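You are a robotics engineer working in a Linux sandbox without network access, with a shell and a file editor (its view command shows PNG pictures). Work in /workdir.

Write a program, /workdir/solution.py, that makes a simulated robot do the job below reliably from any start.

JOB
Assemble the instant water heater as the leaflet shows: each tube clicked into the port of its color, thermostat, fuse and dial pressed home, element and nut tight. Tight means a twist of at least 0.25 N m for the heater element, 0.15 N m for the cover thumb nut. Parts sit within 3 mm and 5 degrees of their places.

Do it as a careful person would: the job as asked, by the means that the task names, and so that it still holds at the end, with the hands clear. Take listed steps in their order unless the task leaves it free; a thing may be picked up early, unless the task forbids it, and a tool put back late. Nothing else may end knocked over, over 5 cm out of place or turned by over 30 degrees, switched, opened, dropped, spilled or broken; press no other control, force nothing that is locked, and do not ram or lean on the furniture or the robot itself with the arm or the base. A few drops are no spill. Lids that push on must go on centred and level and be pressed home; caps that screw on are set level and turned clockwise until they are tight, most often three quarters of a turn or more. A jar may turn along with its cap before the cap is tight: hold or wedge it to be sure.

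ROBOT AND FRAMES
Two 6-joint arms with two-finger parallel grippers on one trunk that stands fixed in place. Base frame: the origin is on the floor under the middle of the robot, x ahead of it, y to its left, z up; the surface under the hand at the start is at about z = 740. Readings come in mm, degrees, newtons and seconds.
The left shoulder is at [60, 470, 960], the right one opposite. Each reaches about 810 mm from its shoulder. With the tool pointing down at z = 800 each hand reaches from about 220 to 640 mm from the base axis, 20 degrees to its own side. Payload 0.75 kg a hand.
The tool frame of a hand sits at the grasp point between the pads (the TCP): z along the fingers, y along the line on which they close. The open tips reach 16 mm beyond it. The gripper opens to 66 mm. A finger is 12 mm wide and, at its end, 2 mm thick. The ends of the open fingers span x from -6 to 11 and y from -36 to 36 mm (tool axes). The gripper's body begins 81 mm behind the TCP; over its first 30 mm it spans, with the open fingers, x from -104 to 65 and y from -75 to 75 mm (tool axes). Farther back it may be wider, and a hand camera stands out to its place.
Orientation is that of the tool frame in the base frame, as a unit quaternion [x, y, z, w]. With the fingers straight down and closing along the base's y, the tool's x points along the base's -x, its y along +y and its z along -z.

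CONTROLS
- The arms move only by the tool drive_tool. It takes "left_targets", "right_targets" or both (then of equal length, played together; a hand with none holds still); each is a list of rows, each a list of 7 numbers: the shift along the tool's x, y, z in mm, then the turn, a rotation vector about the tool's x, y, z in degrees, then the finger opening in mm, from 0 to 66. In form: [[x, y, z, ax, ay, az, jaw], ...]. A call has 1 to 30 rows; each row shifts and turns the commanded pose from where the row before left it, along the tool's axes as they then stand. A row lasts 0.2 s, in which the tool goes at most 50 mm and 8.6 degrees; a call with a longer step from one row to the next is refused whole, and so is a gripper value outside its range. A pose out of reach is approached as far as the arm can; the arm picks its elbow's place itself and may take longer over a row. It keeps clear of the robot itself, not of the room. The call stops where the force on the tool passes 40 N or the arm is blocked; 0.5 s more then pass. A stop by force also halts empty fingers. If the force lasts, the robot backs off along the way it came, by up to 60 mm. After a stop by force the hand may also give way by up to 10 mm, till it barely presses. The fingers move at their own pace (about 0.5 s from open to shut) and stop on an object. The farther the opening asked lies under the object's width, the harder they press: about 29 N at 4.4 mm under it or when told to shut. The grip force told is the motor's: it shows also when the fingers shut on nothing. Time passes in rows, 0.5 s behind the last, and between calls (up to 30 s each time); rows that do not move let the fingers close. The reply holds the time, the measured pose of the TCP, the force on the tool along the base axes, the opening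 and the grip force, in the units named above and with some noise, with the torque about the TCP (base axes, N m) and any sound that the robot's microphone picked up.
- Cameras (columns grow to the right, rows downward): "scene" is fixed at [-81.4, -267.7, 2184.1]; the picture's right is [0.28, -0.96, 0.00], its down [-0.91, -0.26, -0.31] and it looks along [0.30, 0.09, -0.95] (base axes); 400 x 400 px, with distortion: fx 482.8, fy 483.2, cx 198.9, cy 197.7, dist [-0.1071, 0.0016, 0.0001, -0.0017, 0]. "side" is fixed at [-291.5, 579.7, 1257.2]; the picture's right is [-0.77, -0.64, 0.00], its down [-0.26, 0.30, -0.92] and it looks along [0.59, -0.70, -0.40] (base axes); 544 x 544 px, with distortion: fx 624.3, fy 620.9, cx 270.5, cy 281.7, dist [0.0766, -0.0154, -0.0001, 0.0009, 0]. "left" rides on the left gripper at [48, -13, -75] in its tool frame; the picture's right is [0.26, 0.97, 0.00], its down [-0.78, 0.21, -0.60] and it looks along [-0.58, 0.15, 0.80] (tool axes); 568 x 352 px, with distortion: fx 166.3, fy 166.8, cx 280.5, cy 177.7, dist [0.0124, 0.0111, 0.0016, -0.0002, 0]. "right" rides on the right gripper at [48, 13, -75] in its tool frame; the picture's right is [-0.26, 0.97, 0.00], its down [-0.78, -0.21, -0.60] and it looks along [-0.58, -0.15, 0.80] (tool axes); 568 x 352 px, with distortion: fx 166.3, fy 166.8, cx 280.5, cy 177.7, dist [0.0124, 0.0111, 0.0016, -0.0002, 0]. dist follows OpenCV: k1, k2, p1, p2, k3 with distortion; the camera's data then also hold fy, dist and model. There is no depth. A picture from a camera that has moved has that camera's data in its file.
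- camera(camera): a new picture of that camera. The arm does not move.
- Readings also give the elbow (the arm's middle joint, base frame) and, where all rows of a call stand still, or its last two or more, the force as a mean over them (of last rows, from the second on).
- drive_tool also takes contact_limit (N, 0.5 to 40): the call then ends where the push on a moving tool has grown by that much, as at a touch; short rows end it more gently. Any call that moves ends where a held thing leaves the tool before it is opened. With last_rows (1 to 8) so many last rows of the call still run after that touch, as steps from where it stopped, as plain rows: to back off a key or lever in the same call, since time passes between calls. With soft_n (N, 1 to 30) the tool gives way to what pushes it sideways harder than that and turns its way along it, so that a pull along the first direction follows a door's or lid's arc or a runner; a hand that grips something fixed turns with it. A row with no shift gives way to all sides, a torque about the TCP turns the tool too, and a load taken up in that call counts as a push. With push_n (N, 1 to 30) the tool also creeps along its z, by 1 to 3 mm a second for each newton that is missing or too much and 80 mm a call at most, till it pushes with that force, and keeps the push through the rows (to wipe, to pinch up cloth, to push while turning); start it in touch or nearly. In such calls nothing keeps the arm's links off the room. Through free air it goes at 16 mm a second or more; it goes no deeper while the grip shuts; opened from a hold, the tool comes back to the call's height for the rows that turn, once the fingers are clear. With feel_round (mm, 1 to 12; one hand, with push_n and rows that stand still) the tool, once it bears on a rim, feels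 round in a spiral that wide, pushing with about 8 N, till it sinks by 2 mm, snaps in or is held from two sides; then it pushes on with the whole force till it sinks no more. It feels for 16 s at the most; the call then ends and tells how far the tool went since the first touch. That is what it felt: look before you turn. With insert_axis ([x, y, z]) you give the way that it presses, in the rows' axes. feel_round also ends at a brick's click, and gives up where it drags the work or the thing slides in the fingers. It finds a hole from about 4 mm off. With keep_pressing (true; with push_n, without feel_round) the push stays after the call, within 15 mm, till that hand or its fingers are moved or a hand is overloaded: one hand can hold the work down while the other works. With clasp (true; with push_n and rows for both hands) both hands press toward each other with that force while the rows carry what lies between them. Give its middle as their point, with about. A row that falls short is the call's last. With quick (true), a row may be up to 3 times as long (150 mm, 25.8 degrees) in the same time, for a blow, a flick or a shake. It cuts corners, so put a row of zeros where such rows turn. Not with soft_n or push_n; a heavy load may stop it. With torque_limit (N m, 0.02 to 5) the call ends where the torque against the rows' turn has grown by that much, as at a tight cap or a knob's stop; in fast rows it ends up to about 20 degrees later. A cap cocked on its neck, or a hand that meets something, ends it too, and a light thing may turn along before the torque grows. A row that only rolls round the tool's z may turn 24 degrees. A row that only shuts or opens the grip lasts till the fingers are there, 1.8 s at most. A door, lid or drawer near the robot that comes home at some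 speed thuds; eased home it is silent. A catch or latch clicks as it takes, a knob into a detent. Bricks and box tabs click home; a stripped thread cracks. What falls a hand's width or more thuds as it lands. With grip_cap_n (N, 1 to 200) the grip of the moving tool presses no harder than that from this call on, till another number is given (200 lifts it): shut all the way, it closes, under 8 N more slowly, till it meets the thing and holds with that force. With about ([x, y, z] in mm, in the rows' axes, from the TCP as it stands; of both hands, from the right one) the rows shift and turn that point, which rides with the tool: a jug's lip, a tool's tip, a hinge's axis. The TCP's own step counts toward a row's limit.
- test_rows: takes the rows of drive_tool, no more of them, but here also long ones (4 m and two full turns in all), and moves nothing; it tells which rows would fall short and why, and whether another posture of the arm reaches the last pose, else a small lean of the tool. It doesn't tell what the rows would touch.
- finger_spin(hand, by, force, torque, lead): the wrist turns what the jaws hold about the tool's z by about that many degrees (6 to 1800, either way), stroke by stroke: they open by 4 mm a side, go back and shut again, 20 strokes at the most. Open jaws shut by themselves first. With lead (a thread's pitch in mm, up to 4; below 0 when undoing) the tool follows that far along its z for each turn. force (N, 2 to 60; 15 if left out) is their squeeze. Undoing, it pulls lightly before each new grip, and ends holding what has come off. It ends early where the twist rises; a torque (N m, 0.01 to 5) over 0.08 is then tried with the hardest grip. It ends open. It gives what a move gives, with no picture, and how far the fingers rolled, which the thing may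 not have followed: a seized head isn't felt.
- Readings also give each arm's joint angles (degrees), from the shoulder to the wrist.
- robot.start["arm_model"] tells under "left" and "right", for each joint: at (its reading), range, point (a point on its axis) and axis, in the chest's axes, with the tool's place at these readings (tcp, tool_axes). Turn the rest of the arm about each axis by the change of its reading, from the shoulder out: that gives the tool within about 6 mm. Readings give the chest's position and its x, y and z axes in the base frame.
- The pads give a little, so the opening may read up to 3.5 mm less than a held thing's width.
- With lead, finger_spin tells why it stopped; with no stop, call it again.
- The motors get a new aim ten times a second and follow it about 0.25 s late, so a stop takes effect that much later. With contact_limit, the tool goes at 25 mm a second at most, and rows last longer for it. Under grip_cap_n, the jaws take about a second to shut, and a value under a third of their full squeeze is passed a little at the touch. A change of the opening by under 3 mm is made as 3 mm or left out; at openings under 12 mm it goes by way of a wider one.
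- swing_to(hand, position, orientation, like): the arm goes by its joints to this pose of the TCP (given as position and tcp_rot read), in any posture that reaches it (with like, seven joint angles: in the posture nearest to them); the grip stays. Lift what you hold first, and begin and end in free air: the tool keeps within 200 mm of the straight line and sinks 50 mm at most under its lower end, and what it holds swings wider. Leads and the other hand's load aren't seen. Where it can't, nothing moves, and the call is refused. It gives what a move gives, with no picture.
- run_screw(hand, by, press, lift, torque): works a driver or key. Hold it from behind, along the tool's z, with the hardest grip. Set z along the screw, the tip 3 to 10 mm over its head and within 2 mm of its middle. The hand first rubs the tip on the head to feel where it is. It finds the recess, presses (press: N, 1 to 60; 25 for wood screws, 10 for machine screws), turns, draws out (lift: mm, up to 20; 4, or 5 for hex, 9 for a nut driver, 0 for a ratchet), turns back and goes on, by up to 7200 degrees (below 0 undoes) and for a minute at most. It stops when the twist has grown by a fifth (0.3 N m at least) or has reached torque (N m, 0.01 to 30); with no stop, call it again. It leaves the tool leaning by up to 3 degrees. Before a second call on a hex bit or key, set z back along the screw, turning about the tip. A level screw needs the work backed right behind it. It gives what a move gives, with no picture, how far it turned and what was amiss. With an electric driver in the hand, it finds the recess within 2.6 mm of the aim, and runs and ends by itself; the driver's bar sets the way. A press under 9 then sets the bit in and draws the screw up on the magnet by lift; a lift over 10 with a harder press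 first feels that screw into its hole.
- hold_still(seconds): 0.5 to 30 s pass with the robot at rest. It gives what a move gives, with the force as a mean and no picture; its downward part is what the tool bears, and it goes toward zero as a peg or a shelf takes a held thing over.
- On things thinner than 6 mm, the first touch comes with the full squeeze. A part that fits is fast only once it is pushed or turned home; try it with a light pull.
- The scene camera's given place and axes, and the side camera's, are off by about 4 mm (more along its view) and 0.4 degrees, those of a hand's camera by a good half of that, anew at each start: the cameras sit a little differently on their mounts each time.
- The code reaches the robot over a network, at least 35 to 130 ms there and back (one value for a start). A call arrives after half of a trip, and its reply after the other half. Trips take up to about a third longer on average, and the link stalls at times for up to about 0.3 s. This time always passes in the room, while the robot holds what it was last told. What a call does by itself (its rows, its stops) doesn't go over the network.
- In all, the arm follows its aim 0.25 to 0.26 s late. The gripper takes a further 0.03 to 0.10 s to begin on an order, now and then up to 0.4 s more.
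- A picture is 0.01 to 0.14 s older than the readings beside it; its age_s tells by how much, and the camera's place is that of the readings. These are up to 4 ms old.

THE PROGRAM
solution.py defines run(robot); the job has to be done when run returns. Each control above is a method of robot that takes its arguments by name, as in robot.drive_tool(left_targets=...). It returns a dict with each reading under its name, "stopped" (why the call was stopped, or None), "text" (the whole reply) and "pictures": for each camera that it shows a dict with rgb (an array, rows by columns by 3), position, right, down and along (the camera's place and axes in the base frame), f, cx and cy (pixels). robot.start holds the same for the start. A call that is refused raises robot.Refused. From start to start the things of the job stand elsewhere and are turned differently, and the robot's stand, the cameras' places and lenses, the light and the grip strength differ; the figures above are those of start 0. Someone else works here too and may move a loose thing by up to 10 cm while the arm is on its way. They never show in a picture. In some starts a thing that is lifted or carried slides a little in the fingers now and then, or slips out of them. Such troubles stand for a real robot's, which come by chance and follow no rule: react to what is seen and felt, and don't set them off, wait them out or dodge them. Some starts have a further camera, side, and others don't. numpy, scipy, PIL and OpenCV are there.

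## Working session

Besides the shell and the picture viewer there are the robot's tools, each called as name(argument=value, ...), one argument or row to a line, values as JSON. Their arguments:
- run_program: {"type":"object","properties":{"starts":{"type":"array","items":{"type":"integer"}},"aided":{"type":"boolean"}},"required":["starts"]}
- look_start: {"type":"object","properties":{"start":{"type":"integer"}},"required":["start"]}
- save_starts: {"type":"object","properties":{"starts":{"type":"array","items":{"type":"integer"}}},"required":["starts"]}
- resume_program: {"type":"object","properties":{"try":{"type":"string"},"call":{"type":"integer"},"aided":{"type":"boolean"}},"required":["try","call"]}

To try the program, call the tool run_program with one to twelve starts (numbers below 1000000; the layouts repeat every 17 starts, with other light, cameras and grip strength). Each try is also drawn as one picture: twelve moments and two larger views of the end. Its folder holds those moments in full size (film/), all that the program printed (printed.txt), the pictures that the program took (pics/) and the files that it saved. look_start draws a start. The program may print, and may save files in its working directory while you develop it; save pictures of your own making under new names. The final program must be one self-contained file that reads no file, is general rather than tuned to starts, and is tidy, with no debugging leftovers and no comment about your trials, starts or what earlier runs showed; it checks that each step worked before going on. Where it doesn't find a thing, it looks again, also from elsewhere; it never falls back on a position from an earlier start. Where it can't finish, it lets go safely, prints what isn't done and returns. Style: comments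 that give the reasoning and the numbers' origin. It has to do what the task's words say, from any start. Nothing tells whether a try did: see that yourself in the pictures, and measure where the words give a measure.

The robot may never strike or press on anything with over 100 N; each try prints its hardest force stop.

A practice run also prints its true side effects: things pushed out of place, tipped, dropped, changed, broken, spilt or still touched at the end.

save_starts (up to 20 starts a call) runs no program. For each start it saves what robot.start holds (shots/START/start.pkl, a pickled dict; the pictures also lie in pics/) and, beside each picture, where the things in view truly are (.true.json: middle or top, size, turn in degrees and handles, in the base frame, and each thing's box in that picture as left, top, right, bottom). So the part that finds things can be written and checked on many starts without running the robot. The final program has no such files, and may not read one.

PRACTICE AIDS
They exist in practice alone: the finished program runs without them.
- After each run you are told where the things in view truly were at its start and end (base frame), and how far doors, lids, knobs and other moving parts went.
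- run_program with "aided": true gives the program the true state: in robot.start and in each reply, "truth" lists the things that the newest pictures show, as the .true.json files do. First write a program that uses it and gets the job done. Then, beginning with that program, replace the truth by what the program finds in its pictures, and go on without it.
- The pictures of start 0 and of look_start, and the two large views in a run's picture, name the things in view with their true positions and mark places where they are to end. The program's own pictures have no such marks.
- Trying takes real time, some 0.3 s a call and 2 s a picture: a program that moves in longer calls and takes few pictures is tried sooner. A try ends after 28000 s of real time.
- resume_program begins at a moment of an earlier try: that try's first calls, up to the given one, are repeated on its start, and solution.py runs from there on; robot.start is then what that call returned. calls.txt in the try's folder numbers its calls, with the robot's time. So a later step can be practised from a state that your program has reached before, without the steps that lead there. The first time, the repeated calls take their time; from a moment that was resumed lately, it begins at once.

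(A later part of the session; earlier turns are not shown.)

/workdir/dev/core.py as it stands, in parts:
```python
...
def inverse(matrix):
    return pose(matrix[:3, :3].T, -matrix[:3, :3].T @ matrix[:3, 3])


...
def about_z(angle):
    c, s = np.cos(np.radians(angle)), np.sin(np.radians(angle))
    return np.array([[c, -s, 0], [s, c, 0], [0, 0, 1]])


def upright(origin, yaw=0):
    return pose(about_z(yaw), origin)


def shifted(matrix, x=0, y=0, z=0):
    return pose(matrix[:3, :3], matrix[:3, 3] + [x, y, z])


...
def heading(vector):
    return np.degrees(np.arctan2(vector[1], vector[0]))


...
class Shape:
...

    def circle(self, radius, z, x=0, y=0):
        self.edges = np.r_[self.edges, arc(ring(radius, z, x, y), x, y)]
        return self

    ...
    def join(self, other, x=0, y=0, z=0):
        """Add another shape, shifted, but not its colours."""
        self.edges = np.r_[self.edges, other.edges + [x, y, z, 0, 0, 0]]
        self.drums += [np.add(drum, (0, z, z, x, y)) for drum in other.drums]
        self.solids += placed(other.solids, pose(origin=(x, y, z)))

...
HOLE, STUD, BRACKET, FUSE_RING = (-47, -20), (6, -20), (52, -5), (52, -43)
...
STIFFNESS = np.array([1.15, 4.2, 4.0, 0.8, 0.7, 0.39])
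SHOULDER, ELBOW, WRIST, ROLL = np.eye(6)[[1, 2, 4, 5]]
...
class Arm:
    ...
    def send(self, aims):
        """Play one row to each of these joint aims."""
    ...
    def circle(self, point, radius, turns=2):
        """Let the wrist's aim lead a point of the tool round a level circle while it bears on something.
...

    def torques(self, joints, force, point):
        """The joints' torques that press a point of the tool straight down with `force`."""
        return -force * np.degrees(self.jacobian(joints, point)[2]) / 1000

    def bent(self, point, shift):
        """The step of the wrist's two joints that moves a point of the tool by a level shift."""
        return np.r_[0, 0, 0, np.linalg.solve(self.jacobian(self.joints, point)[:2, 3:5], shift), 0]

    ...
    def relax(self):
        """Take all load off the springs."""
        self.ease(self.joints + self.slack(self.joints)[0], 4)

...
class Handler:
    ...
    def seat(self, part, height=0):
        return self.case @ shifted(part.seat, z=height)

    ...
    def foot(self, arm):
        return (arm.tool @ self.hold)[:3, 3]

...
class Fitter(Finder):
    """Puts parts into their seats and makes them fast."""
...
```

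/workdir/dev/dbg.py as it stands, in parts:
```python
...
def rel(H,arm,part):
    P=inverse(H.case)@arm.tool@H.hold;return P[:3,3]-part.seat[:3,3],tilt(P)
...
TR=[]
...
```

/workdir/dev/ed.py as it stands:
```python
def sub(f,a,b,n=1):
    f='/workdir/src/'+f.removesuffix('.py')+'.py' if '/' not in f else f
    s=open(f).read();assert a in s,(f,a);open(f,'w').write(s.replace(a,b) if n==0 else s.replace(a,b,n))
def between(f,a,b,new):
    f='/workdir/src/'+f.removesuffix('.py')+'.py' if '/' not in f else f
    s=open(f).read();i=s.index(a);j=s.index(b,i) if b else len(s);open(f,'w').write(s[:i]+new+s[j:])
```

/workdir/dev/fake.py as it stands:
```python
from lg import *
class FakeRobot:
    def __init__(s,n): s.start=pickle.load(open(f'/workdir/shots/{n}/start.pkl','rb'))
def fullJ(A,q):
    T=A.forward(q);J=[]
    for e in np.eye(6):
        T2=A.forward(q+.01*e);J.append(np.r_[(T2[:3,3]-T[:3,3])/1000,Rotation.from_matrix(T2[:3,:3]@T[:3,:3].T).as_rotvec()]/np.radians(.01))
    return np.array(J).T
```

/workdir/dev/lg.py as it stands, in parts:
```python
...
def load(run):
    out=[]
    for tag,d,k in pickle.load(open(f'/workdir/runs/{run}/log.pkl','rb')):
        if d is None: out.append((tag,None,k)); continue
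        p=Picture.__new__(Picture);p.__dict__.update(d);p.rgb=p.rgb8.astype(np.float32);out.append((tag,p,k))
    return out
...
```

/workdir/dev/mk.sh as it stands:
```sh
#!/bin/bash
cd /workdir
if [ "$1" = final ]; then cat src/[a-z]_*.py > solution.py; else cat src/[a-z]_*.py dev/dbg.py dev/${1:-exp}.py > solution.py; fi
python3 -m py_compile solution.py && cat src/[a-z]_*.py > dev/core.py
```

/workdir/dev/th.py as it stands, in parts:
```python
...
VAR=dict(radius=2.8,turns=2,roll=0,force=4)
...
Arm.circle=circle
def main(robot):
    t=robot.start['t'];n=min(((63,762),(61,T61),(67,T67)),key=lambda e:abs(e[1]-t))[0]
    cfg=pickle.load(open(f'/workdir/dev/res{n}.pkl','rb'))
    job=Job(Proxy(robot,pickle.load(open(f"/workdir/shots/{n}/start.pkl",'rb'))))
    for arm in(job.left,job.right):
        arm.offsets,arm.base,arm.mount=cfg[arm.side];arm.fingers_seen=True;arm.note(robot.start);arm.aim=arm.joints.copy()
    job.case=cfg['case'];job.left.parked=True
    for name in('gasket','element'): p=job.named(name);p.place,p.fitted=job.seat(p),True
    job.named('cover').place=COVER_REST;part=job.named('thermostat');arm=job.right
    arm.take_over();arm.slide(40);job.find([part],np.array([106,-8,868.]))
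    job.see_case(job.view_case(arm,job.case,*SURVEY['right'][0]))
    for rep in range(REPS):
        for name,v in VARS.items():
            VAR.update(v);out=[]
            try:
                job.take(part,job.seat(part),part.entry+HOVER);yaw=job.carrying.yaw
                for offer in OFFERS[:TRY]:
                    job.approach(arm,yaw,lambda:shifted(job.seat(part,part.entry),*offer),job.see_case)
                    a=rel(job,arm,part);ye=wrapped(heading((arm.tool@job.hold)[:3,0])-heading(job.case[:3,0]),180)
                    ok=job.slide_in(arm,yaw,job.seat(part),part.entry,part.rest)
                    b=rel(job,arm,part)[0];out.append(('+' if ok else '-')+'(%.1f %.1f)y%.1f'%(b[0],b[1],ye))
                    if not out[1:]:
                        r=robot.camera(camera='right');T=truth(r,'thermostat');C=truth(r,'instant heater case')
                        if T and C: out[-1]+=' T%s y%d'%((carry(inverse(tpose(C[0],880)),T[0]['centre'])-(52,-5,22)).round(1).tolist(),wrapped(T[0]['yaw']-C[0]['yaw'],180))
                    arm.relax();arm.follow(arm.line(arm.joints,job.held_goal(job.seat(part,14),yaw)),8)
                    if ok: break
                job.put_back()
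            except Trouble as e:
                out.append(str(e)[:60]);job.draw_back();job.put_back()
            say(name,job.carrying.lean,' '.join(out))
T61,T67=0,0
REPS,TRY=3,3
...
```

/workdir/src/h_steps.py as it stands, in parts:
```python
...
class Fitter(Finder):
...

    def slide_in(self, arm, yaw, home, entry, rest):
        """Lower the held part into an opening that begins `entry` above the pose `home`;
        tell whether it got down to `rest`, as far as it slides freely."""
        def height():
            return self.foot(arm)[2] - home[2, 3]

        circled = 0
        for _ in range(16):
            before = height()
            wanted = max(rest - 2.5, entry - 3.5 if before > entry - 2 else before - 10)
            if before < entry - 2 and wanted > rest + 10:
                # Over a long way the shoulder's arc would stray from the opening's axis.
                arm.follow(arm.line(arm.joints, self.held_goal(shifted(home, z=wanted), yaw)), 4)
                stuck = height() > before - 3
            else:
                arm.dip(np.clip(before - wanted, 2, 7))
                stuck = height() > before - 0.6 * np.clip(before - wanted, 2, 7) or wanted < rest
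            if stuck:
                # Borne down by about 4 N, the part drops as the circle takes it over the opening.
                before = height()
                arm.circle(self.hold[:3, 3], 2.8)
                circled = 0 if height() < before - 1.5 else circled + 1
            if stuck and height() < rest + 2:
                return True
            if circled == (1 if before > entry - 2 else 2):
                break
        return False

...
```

```bash
cd /workdir/dev; cat > t32.py <<'E'
from fake import *
L=load(sys.argv[1]);hold=None;seq=[]
for tag,p,k in L:
    if tag=='held' and k['name']=='thermostat':
        hold=inverse(p.tool)@k['place'];seat=k['case']@upright((*BRACKET,0));R=about_z(heading(seat[:3,3]-[60,-470,0])).T
    if 'tool' in k and hold is not None:
        d=R@((k['tool']@hold)[:3,3]-seat[:3,3]);seq.append('%s(%.1f %.1f %.1f)'%(tag[0],*d))
    if tag=='trial': print('+' if k['ok'] else '-',' '.join(seq[-5:]),np.round(R@seat[:3,:3]@k['b'],1));seq=[]
E
python3 t32.py 045_start63
```

```text
- d(3.0 -0.5 12.5) d(1.9 -0.6 9.8) n(1.6 0.3 9.1) d(0.9 1.6 7.5) d(1.7 0.8 5.3) [1.9 1.4 5.2]
+ d(-0.0 -0.0 11.3) n(0.0 -0.4 9.9) n(0.9 -0.2 9.7) d(-0.4 0.9 6.2) d(-0.8 0.6 1.6) [0.2 0.2 1.5]
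+ f(6.9 -1.1 80.6) f(3.2 0.9 20.3) d(2.6 0.1 14.8) d(0.7 0.0 8.0) d(0.8 0.3 5.1) [-0.6  0.7  1.5]
- d(3.8 -1.4 14.1) d(1.8 -1.5 9.0) n(0.5 -0.1 8.9) d(1.1 0.3 7.1) d(1.1 -0.1 5.0) [ 1.  -0.2  4.7]
+ d(1.2 -1.3 12.8) d(0.6 -1.3 8.3) n(-0.4 0.5 6.4) n(0.3 -0.3 6.4) d(1.2 -0.4 5.2) [0.3 0.4 1.3]
- f(2.2 0.9 20.6) d(1.8 -0.0 12.7) d(1.1 -0.3 9.5) d(1.3 0.5 8.0) d(1.2 0.4 5.4) [ 1.9 -0.2  5.2]
- d(-1.2 0.8 9.6) n(1.8 0.6 9.6) n(1.3 -0.4 9.5) d(0.7 -0.7 7.6) d(0.8 -0.7 5.3) [ 1.5 -0.6  4.8]
- n(0.5 -0.8 9.3) n(2.4 -1.7 9.4) n(2.3 -0.8 9.5) d(2.4 -1.4 7.2) d(2.7 -1.5 5.3) [ 2.4 -1.1  5.1]
- d(0.5 -0.0 12.6) d(2.1 -0.1 11.7) n(-0.8 0.2 7.8) n(1.1 -0.2 8.1) d(1.1 -0.7 5.1) [ 2.2 -0.9  5.1]
+ n(0.8 0.2 10.1) d(2.0 0.1 8.8) d(-0.7 0.3 4.1) d(0.2 0.8 6.4) d(0.8 0.8 5.5) [-0.5 -0.4  1.4]
- d(1.0 -0.4 10.5) n(1.0 -0.0 9.6) d(0.9 -0.4 9.3) d(0.5 -0.5 6.0) d(0.4 -0.6 5.3) [ 2.1 -0.4  5. ]
+ f(-0.5 -1.1 13.1) n(1.0 0.5 13.4) d(1.8 0.4 10.4) d(0.1 0.3 5.7) d(0.1 -0.0 5.1) [0.1 0.3 1.3]
- f(2.6 0.7 21.7) d(1.8 -0.3 13.2) d(1.2 -0.4 10.2) d(0.3 -0.5 7.1) d(0.3 -0.5 5.4) [ 1.5 -1.3  5.3]
- d(0.5 0.2 12.7) d(-0.2 0.4 10.3) n(0.1 0.2 8.0) n(1.5 -0.3 7.9) d(1.3 -0.5 5.0) [ 1.  -1.2  4.8]
- n(2.0 -0.7 11.0) n(2.8 -1.7 10.8) d(2.8 -1.3 8.8) d(2.0 -1.6 5.0) d(2.0 -1.7 5.0) [ 2.7 -1.5  4.9]
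+ d(2.9 -0.8 12.8) d(1.9 -1.1 9.8) n(1.2 0.4 9.1) d(0.2 0.1 7.0) d(0.1 1.0 5.1) [-0.2  0.3  1.3]
- n(2.0 -0.5 19.2) d(1.9 0.1 12.4) d(0.8 0.2 9.4) d(-0.4 0.3 6.1) d(0.8 -0.2 5.1) [0.9 0.5 5.1]
+ f(0.7 -1.1 13.5) d(0.1 -0.4 10.5) n(0.6 -0.3 9.2) d(-0.3 -0.2 7.6) d(-1.0 -0.3 1.4) [-1.1  0.4  1.6]
+ d(1.8 -1.5 13.7) d(1.3 -1.8 10.6) n(0.7 0.2 8.9) d(0.5 -0.0 7.1) d(0.2 0.1 1.5) [-0.2  0.4  1.6]
+ n(1.8 -0.1 20.2) d(1.6 0.3 12.6) d(0.6 0.4 9.2) d(1.5 0.8 7.8) d(0.7 0.4 5.2) [-0.3  0.6  1.2]
- d(1.4 -0.6 12.3) d(1.0 -1.0 10.5) n(0.7 -0.3 10.5) d(1.4 -0.1 7.4) d(1.3 -0.1 5.7) [ 2.2 -0.2  5.2]
- n(0.1 -0.2 10.4) n(1.7 0.1 10.0) n(0.6 0.6 10.0) d(1.2 0.3 7.7) d(0.9 0.1 5.6) [1.9 1.  5.3]
- d(1.5 -1.8 8.3) n(0.9 -1.0 8.1) n(2.7 -0.8 7.7) n(2.3 -1.0 7.6) d(2.3 -1.5 4.8) [ 2.  -1.3  4.7]
```

```bash
cd /workdir/dev; python3 - <<'E'
from ed import *
between('d_arm','''    def circle(self''','''    def torques''','''    def circle(self, point, shift=(0, 0), radius=2.8, turns=2):
        """Let the wrist's aim lead a point of the tool round a level circle while it bears on
        something, and leave it moved by `shift`.

        The shaking lets the elbow give way to the load, about 4 N, so its aim makes up for that.
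        """
        end = self.aim + self.bent(point, shift)
        middle = end + ELBOW * self.torques(self.joints, 4, point) / STIFFNESS
        shares = np.linspace(0, 1, 7 * turns + 3)[1:]
        spots = radius * np.minimum(1, 6 * np.minimum(shares, 1 - shares)) * np.exp(2j * np.pi * (turns + 0.3) * shares)
        self.send([middle + self.bent(point, [spot.real, spot.imag]) for spot in spots] + [end])

''')
sub('h_steps','''    def slide_in(self''','''    def seek(self, arm, home):
        """Circle the held part, which bears on the rim of its opening, till it drops. It lands and
        creeps a millimetre or two off, so each circle is shifted by what the readings show of that."""
        before = self.foot(arm)[2]
        for _ in range(3):
            arm.circle(self.hold[:3, 3], np.clip((home[:3, 3] - self.foot(arm))[:2], -2, 2))
            if self.foot(arm)[2] < before - 1.5:
                return

    def slide_in(self''')
sub('h_steps','''                arm.circle(self.hold[:3, 3], 2.8)
''','''                if before > entry - 2:
                    self.seek(arm, home)
                else:
                    arm.circle(self.hold[:3, 3])
''')
E
grep -n "slide_in\|circle(self\|\.circle(self" ../src/*.py; sed -n '/def slide_in/,/def clicks_due/p' ../src/h_steps.py
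```

```text
../src/a_geom.py:167:    def circle(self, radius, z, x=0, y=0):
../src/d_arm.py:240:    def circle(self, point, shift=(0, 0), radius=2.8, turns=2):
../src/h_steps.py:57:            self.slide_in(arm, yaw, target(), entry, 0)
../src/h_steps.py:70:            arm.circle(self.hold[:3, 3], np.clip((home[:3, 3] - self.foot(arm))[:2], -2, 2))
../src/h_steps.py:74:    def slide_in(self, arm, yaw, home, entry, rest):
../src/h_steps.py:97:                    arm.circle(self.hold[:3, 3])
../src/h_steps.py:112:            if self.slide_in(arm, yaw, self.seat(part), part.entry, part.rest):
    def slide_in(self, arm, yaw, home, entry, rest):
        """Lower the held part into an opening that begins `entry` above the pose `home`;
        tell whether it got down to `rest`, as far as it slides freely."""
        def height():
            return self.foot(arm)[2] - home[2, 3]

        circled = 0
        for _ in range(16):
            before = height()
            wanted = max(rest - 2.5, entry - 3.5 if before > entry - 2 else before - 10)
            if before < entry - 2 and wanted > rest + 10:
                # Over a long way the shoulder's arc would stray from the opening's axis.
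                arm.follow(arm.line(arm.joints, self.held_goal(shifted(home, z=wanted), yaw)), 4)
                stuck = height() > before - 3
            else:
                arm.dip(np.clip(before - wanted, 2, 7))
                stuck = height() > before - 0.6 * np.clip(before - wanted, 2, 7) or wanted < rest
            if stuck:
                # Borne down by about 4 N, the part drops as the circle takes it over the opening.
                before = height()
                if before > entry - 2:
                    self.seek(arm, home)
                else:
                    arm.circle(self.hold[:3, 3])
                circled = 0 if height() < before - 1.5 else circled + 1
            if stuck and height() < rest + 2:
                return True
            if circled == (1 if before > entry - 2 else 2):
                break
        return False

    def insert(self, arm, yaw):
        """Put the held part into its seat, and press it if it clicks; tell whether it is in."""
        part, mute = self.part, 0
        for offer in OFFERS:
            # The cover hides the case from the hand that holds it.
            self.approach(arm, yaw, lambda: shifted(self.seat(part, part.entry), *offer),
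                          None if part.kind is COVER else self.see_case)
            if self.slide_in(arm, yaw, self.seat(part), part.entry, part.rest):
                clicks, mute = self.ears.clicks, mute + 1
                if part.kind.clicks:
                    # A short part has drawn the hand to its seat; a tube would just lean.
                    tool = self.held_goal(self.seat(part), yaw) if part.kind is TUBE else arm.tool
                    self.press(arm, part, tool, self.hold[:3, 3], lambda: self.above_home(arm), IN_FINGERS)
                    # Without a click it may be on the seat's rim or beside it, so it is let go only as a last resort.
                    if part.fast or self.ears.clicks > clicks or (part.regrips >= 2 and mute == 3):
                        return True
                # On the rim of its shallow seat the gasket stands hardly higher than in it.
                elif part.kind is not GASKET or self.in_seat(arm.look(), part) is not None:
                    return True
            arm.relax()
            clear = self.seat(part, max(part.entry + 10, self.above_home(arm) + 6))
            arm.follow(arm.line(arm.joints, self.held_goal(clear, yaw)), 8)
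            if mute == 3 and part.kind.clicks:
                break           # the pressing may have skewed it in the fingers
        return False

    def clicks_due(self):
```

```bash
cd /workdir/dev; python3 - <<'E'
from ed import *
sub('h_steps','''                if before > entry - 2:
                    self.seek''','''                if before > max(entry - 2, rest + 2):
                    self.seek''')
sub('h_steps','''self.slide_in(arm, yaw, self.seat(part), part.entry''','''self.slide_in(arm, yaw, shifted(self.seat(part), *offer), part.entry''')
s=open('th.py').read()
i=s.index('def circle');j=s.index('def main')
s=s[:i]+'''def seek(self,arm,home):
    before=self.foot(arm)[2];TR.append('[')
    for _ in range(VAR['n']):
        miss=(home[:3,3]-self.foot(arm))[:2];TR.append('%.1f'%np.hypot(*miss))
        arm.circle(self.hold[:3,3],VAR['gain']*np.clip(miss,-2,2),VAR['radius'])
        if self.foot(arm)[2]<before-1.5: return
Fitter.seek=seek
'''+s[j:]
s=s.replace("job.slide_in(arm,yaw,job.seat(part),","job.slide_in(arm,yaw,shifted(job.seat(part),*offer),")
i=s.index("                    b=rel(");j=s.index("                    arm.relax()")
s=s[:i]+"                    out.append(' '.join(TR));TR.clear()\n"+s[j:]
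s=s[:s.index('T61,T67=0,0')]+'''T61,T67=710,679
REPS,TRY=6,2
VARS={'g1':dict(radius=2.8,n=3,gain=1),'g1.5':dict(radius=2.8,n=3,gain=1.5)}
'''
open('th.py','w').write(s)
E
cd ..; dev/mk.sh th
```

```text
(no output)
```

resume_program(
  try="043_start63",
  call=416,
)

```text
start 63: the program ran to its end; ended at 1824 s after 656 calls; force stops 0; side effects: inst cover is still touched; picture: runs/046_start63/film.png
truly, at the start (base frame, mm): instant heater case middle [369.0, -122.0, 839.0], turned -114.0 degrees; heater gasket middle [345.0, 223.0, 748.0], turned -89.0 degrees; port collet middle [401.0, -320.0, 751.0], turned -86.0 degrees; port collet middle [406.0, -390.0, 751.0], turned -86.0 degrees; port collet middle [411.0, -460.0, 751.0], turned -86.0 degrees; wiring cover middle [535.0, 155.0, 768.0], turned -89.0 degrees; heater element middle [351.0, 83.0, 790.0], turned -89.0 degrees; thermostat middle [350.0, 153.0, 766.0], turned -89.0 degrees; thermal fuse middle [420.0, 224.0, 752.0], turned -89.0 degrees; cover thumb nut middle [323.0, -346.0, 750.0], turned -86.0 degrees; thermostat dial middle [330.0, -445.0, 751.0], turned -86.0 degrees; blue inlet tube middle [501.0, -313.0, 794.0], turned -86.0 degrees; white vent tube middle [506.0, -383.0, 794.0], turned -86.0 degrees; red outlet tube middle [511.0, -452.0, 794.0], turned -86.0 degrees; heater tray middle [450.0, 154.0, 778.0], turned -89.0 degrees; tube tray middle [426.0, -388.0, 757.0], turned -86.0 degrees
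truly, at the end (base frame, mm): instant heater case middle [368.0, -120.0, 839.0], turned -115.0 degrees; heater gasket middle [370.0, -68.0, 883.0], turned -167.0 degrees; port collet middle [401.0, -320.0, 751.0], turned -86.0 degrees; port collet middle [406.0, -390.0, 751.0], turned -86.0 degrees; port collet middle [411.0, -460.0, 751.0], turned -86.0 degrees; wiring cover middle [125.0, 45.0, 857.0], turned -90.0 degrees; heater element middle [370.0, -69.0, 861.0], turned -111.0 degrees; thermostat middle [112.0, 0.0, 890.0], turned -87.0 degrees; thermal fuse middle [419.0, 222.0, 752.0], turned -89.0 degrees; cover thumb nut middle [323.0, -346.0, 750.0], turned -86.0 degrees; thermostat dial middle [330.0, -445.0, 751.0], turned -86.0 degrees; blue inlet tube middle [501.0, -313.0, 794.0], turned -86.0 degrees; white vent tube middle [506.0, -383.0, 794.0], turned -86.0 degrees; red outlet tube middle [511.0, -452.0, 794.0], turned -86.0 degrees; heater tray middle [450.0, 153.0, 778.0], turned -89.0 degrees
```

```bash
cd /workdir; cat $(ls -d runs/04[5-9]_start63 | tail -1)/say.txt; cp old/solution_043.py solution.py
```

```text
g1 0 ? ? ? [ 1.0 1.1 0.7 - ? ? [ 1.2 1.2 1.3 -
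g1.5 0 ? ? ? [ 1.8 +
g1 0 [ 1.1 0.4 0.6 +
g1.5 0 [ 0.4 0.9 +
g1 0 [ 1.2 1.3 +
g1.5 0 [ 1.7 1.2 0.1 - +
g1 0 [ 1.7 +
g1.5 0 [ 0.9 0.9 +
g1 0 ? [ 2.1 1.6 [ 1.1 0.5 0.5 - ? [ 1.3 1.2 0.6 -
g1.5 0 [ 0.8 +
g1 0 [ 0.6 +
g1.5 0 [ 0.3 +
```

```bash
cd /workdir/dev; python3 - <<'E'
from ed import *
between('h_steps','''    def seek(self''','''    def slide_in''','''    def seek(self, arm, home):
        """Circle the held part, which bears on the rim of its opening, till it drops.

        It lands and creeps a millimetre or two off, so each circle is shifted toward `home`: by
        half as much again as the readings show, since friction holds the part back.
        """
        before = self.foot(arm)[2]
        for _ in range(3):
            arm.circle(self.hold[:3, 3], np.clip(1.5 * (home[:3, 3] - self.foot(arm))[:2], -3, 3))
            if self.foot(arm)[2] < before - 1.5:
                return

''')
E
cd ..; dev/mk.sh final; python3 dev/lint.py solution.py; diff old/solution_043.py solution.py; cp solution.py old/solution_047.py; cp -r src old/src_047
```

```text
unused [] []
long []
775,776c775,777
<     def circle(self, point, radius, turns=2):
<         """Let the wrist's aim lead a point of the tool round a level circle while it bears on something.
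---
>     def circle(self, point, shift=(0, 0), radius=2.8, turns=2):
>         """Let the wrist's aim lead a point of the tool round a level circle while it bears on
>         something, and leave it moved by `shift`.
780c781,782
<         middle = self.aim + ELBOW * self.torques(self.joints, 4, point) / STIFFNESS
---
>         end = self.aim + self.bent(point, shift)
>         middle = end + ELBOW * self.torques(self.joints, 4, point) / STIFFNESS
783c785
<         self.send([middle + self.bent(point, [spot.real, spot.imag]) for spot in spots] + [self.aim])
---
>         self.send([middle + self.bent(point, [spot.real, spot.imag]) for spot in spots] + [end])
1492a1495,1506
>     def seek(self, arm, home):
>         """Circle the held part, which bears on the rim of its opening, till it drops.
> 
>         It lands and creeps a millimetre or two off, so each circle is shifted toward `home`: by
>         half as much again as the readings show, since friction holds the part back.
>         """
>         before = self.foot(arm)[2]
>         for _ in range(3):
>             arm.circle(self.hold[:3, 3], np.clip(1.5 * (home[:3, 3] - self.foot(arm))[:2], -3, 3))
>             if self.foot(arm)[2] < before - 1.5:
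>                 return
> 
1513c1527,1530
<                 arm.circle(self.hold[:3, 3], 2.8)
---
>                 if before > max(entry - 2, rest + 2):
>                     self.seek(arm, home)
>                 else:
>                     arm.circle(self.hold[:3, 3])
1528c1545
<             if self.slide_in(arm, yaw, self.seat(part), part.entry, part.rest):
---
>             if self.slide_in(arm, yaw, shifted(self.seat(part), *offer), part.entry, part.rest):
```

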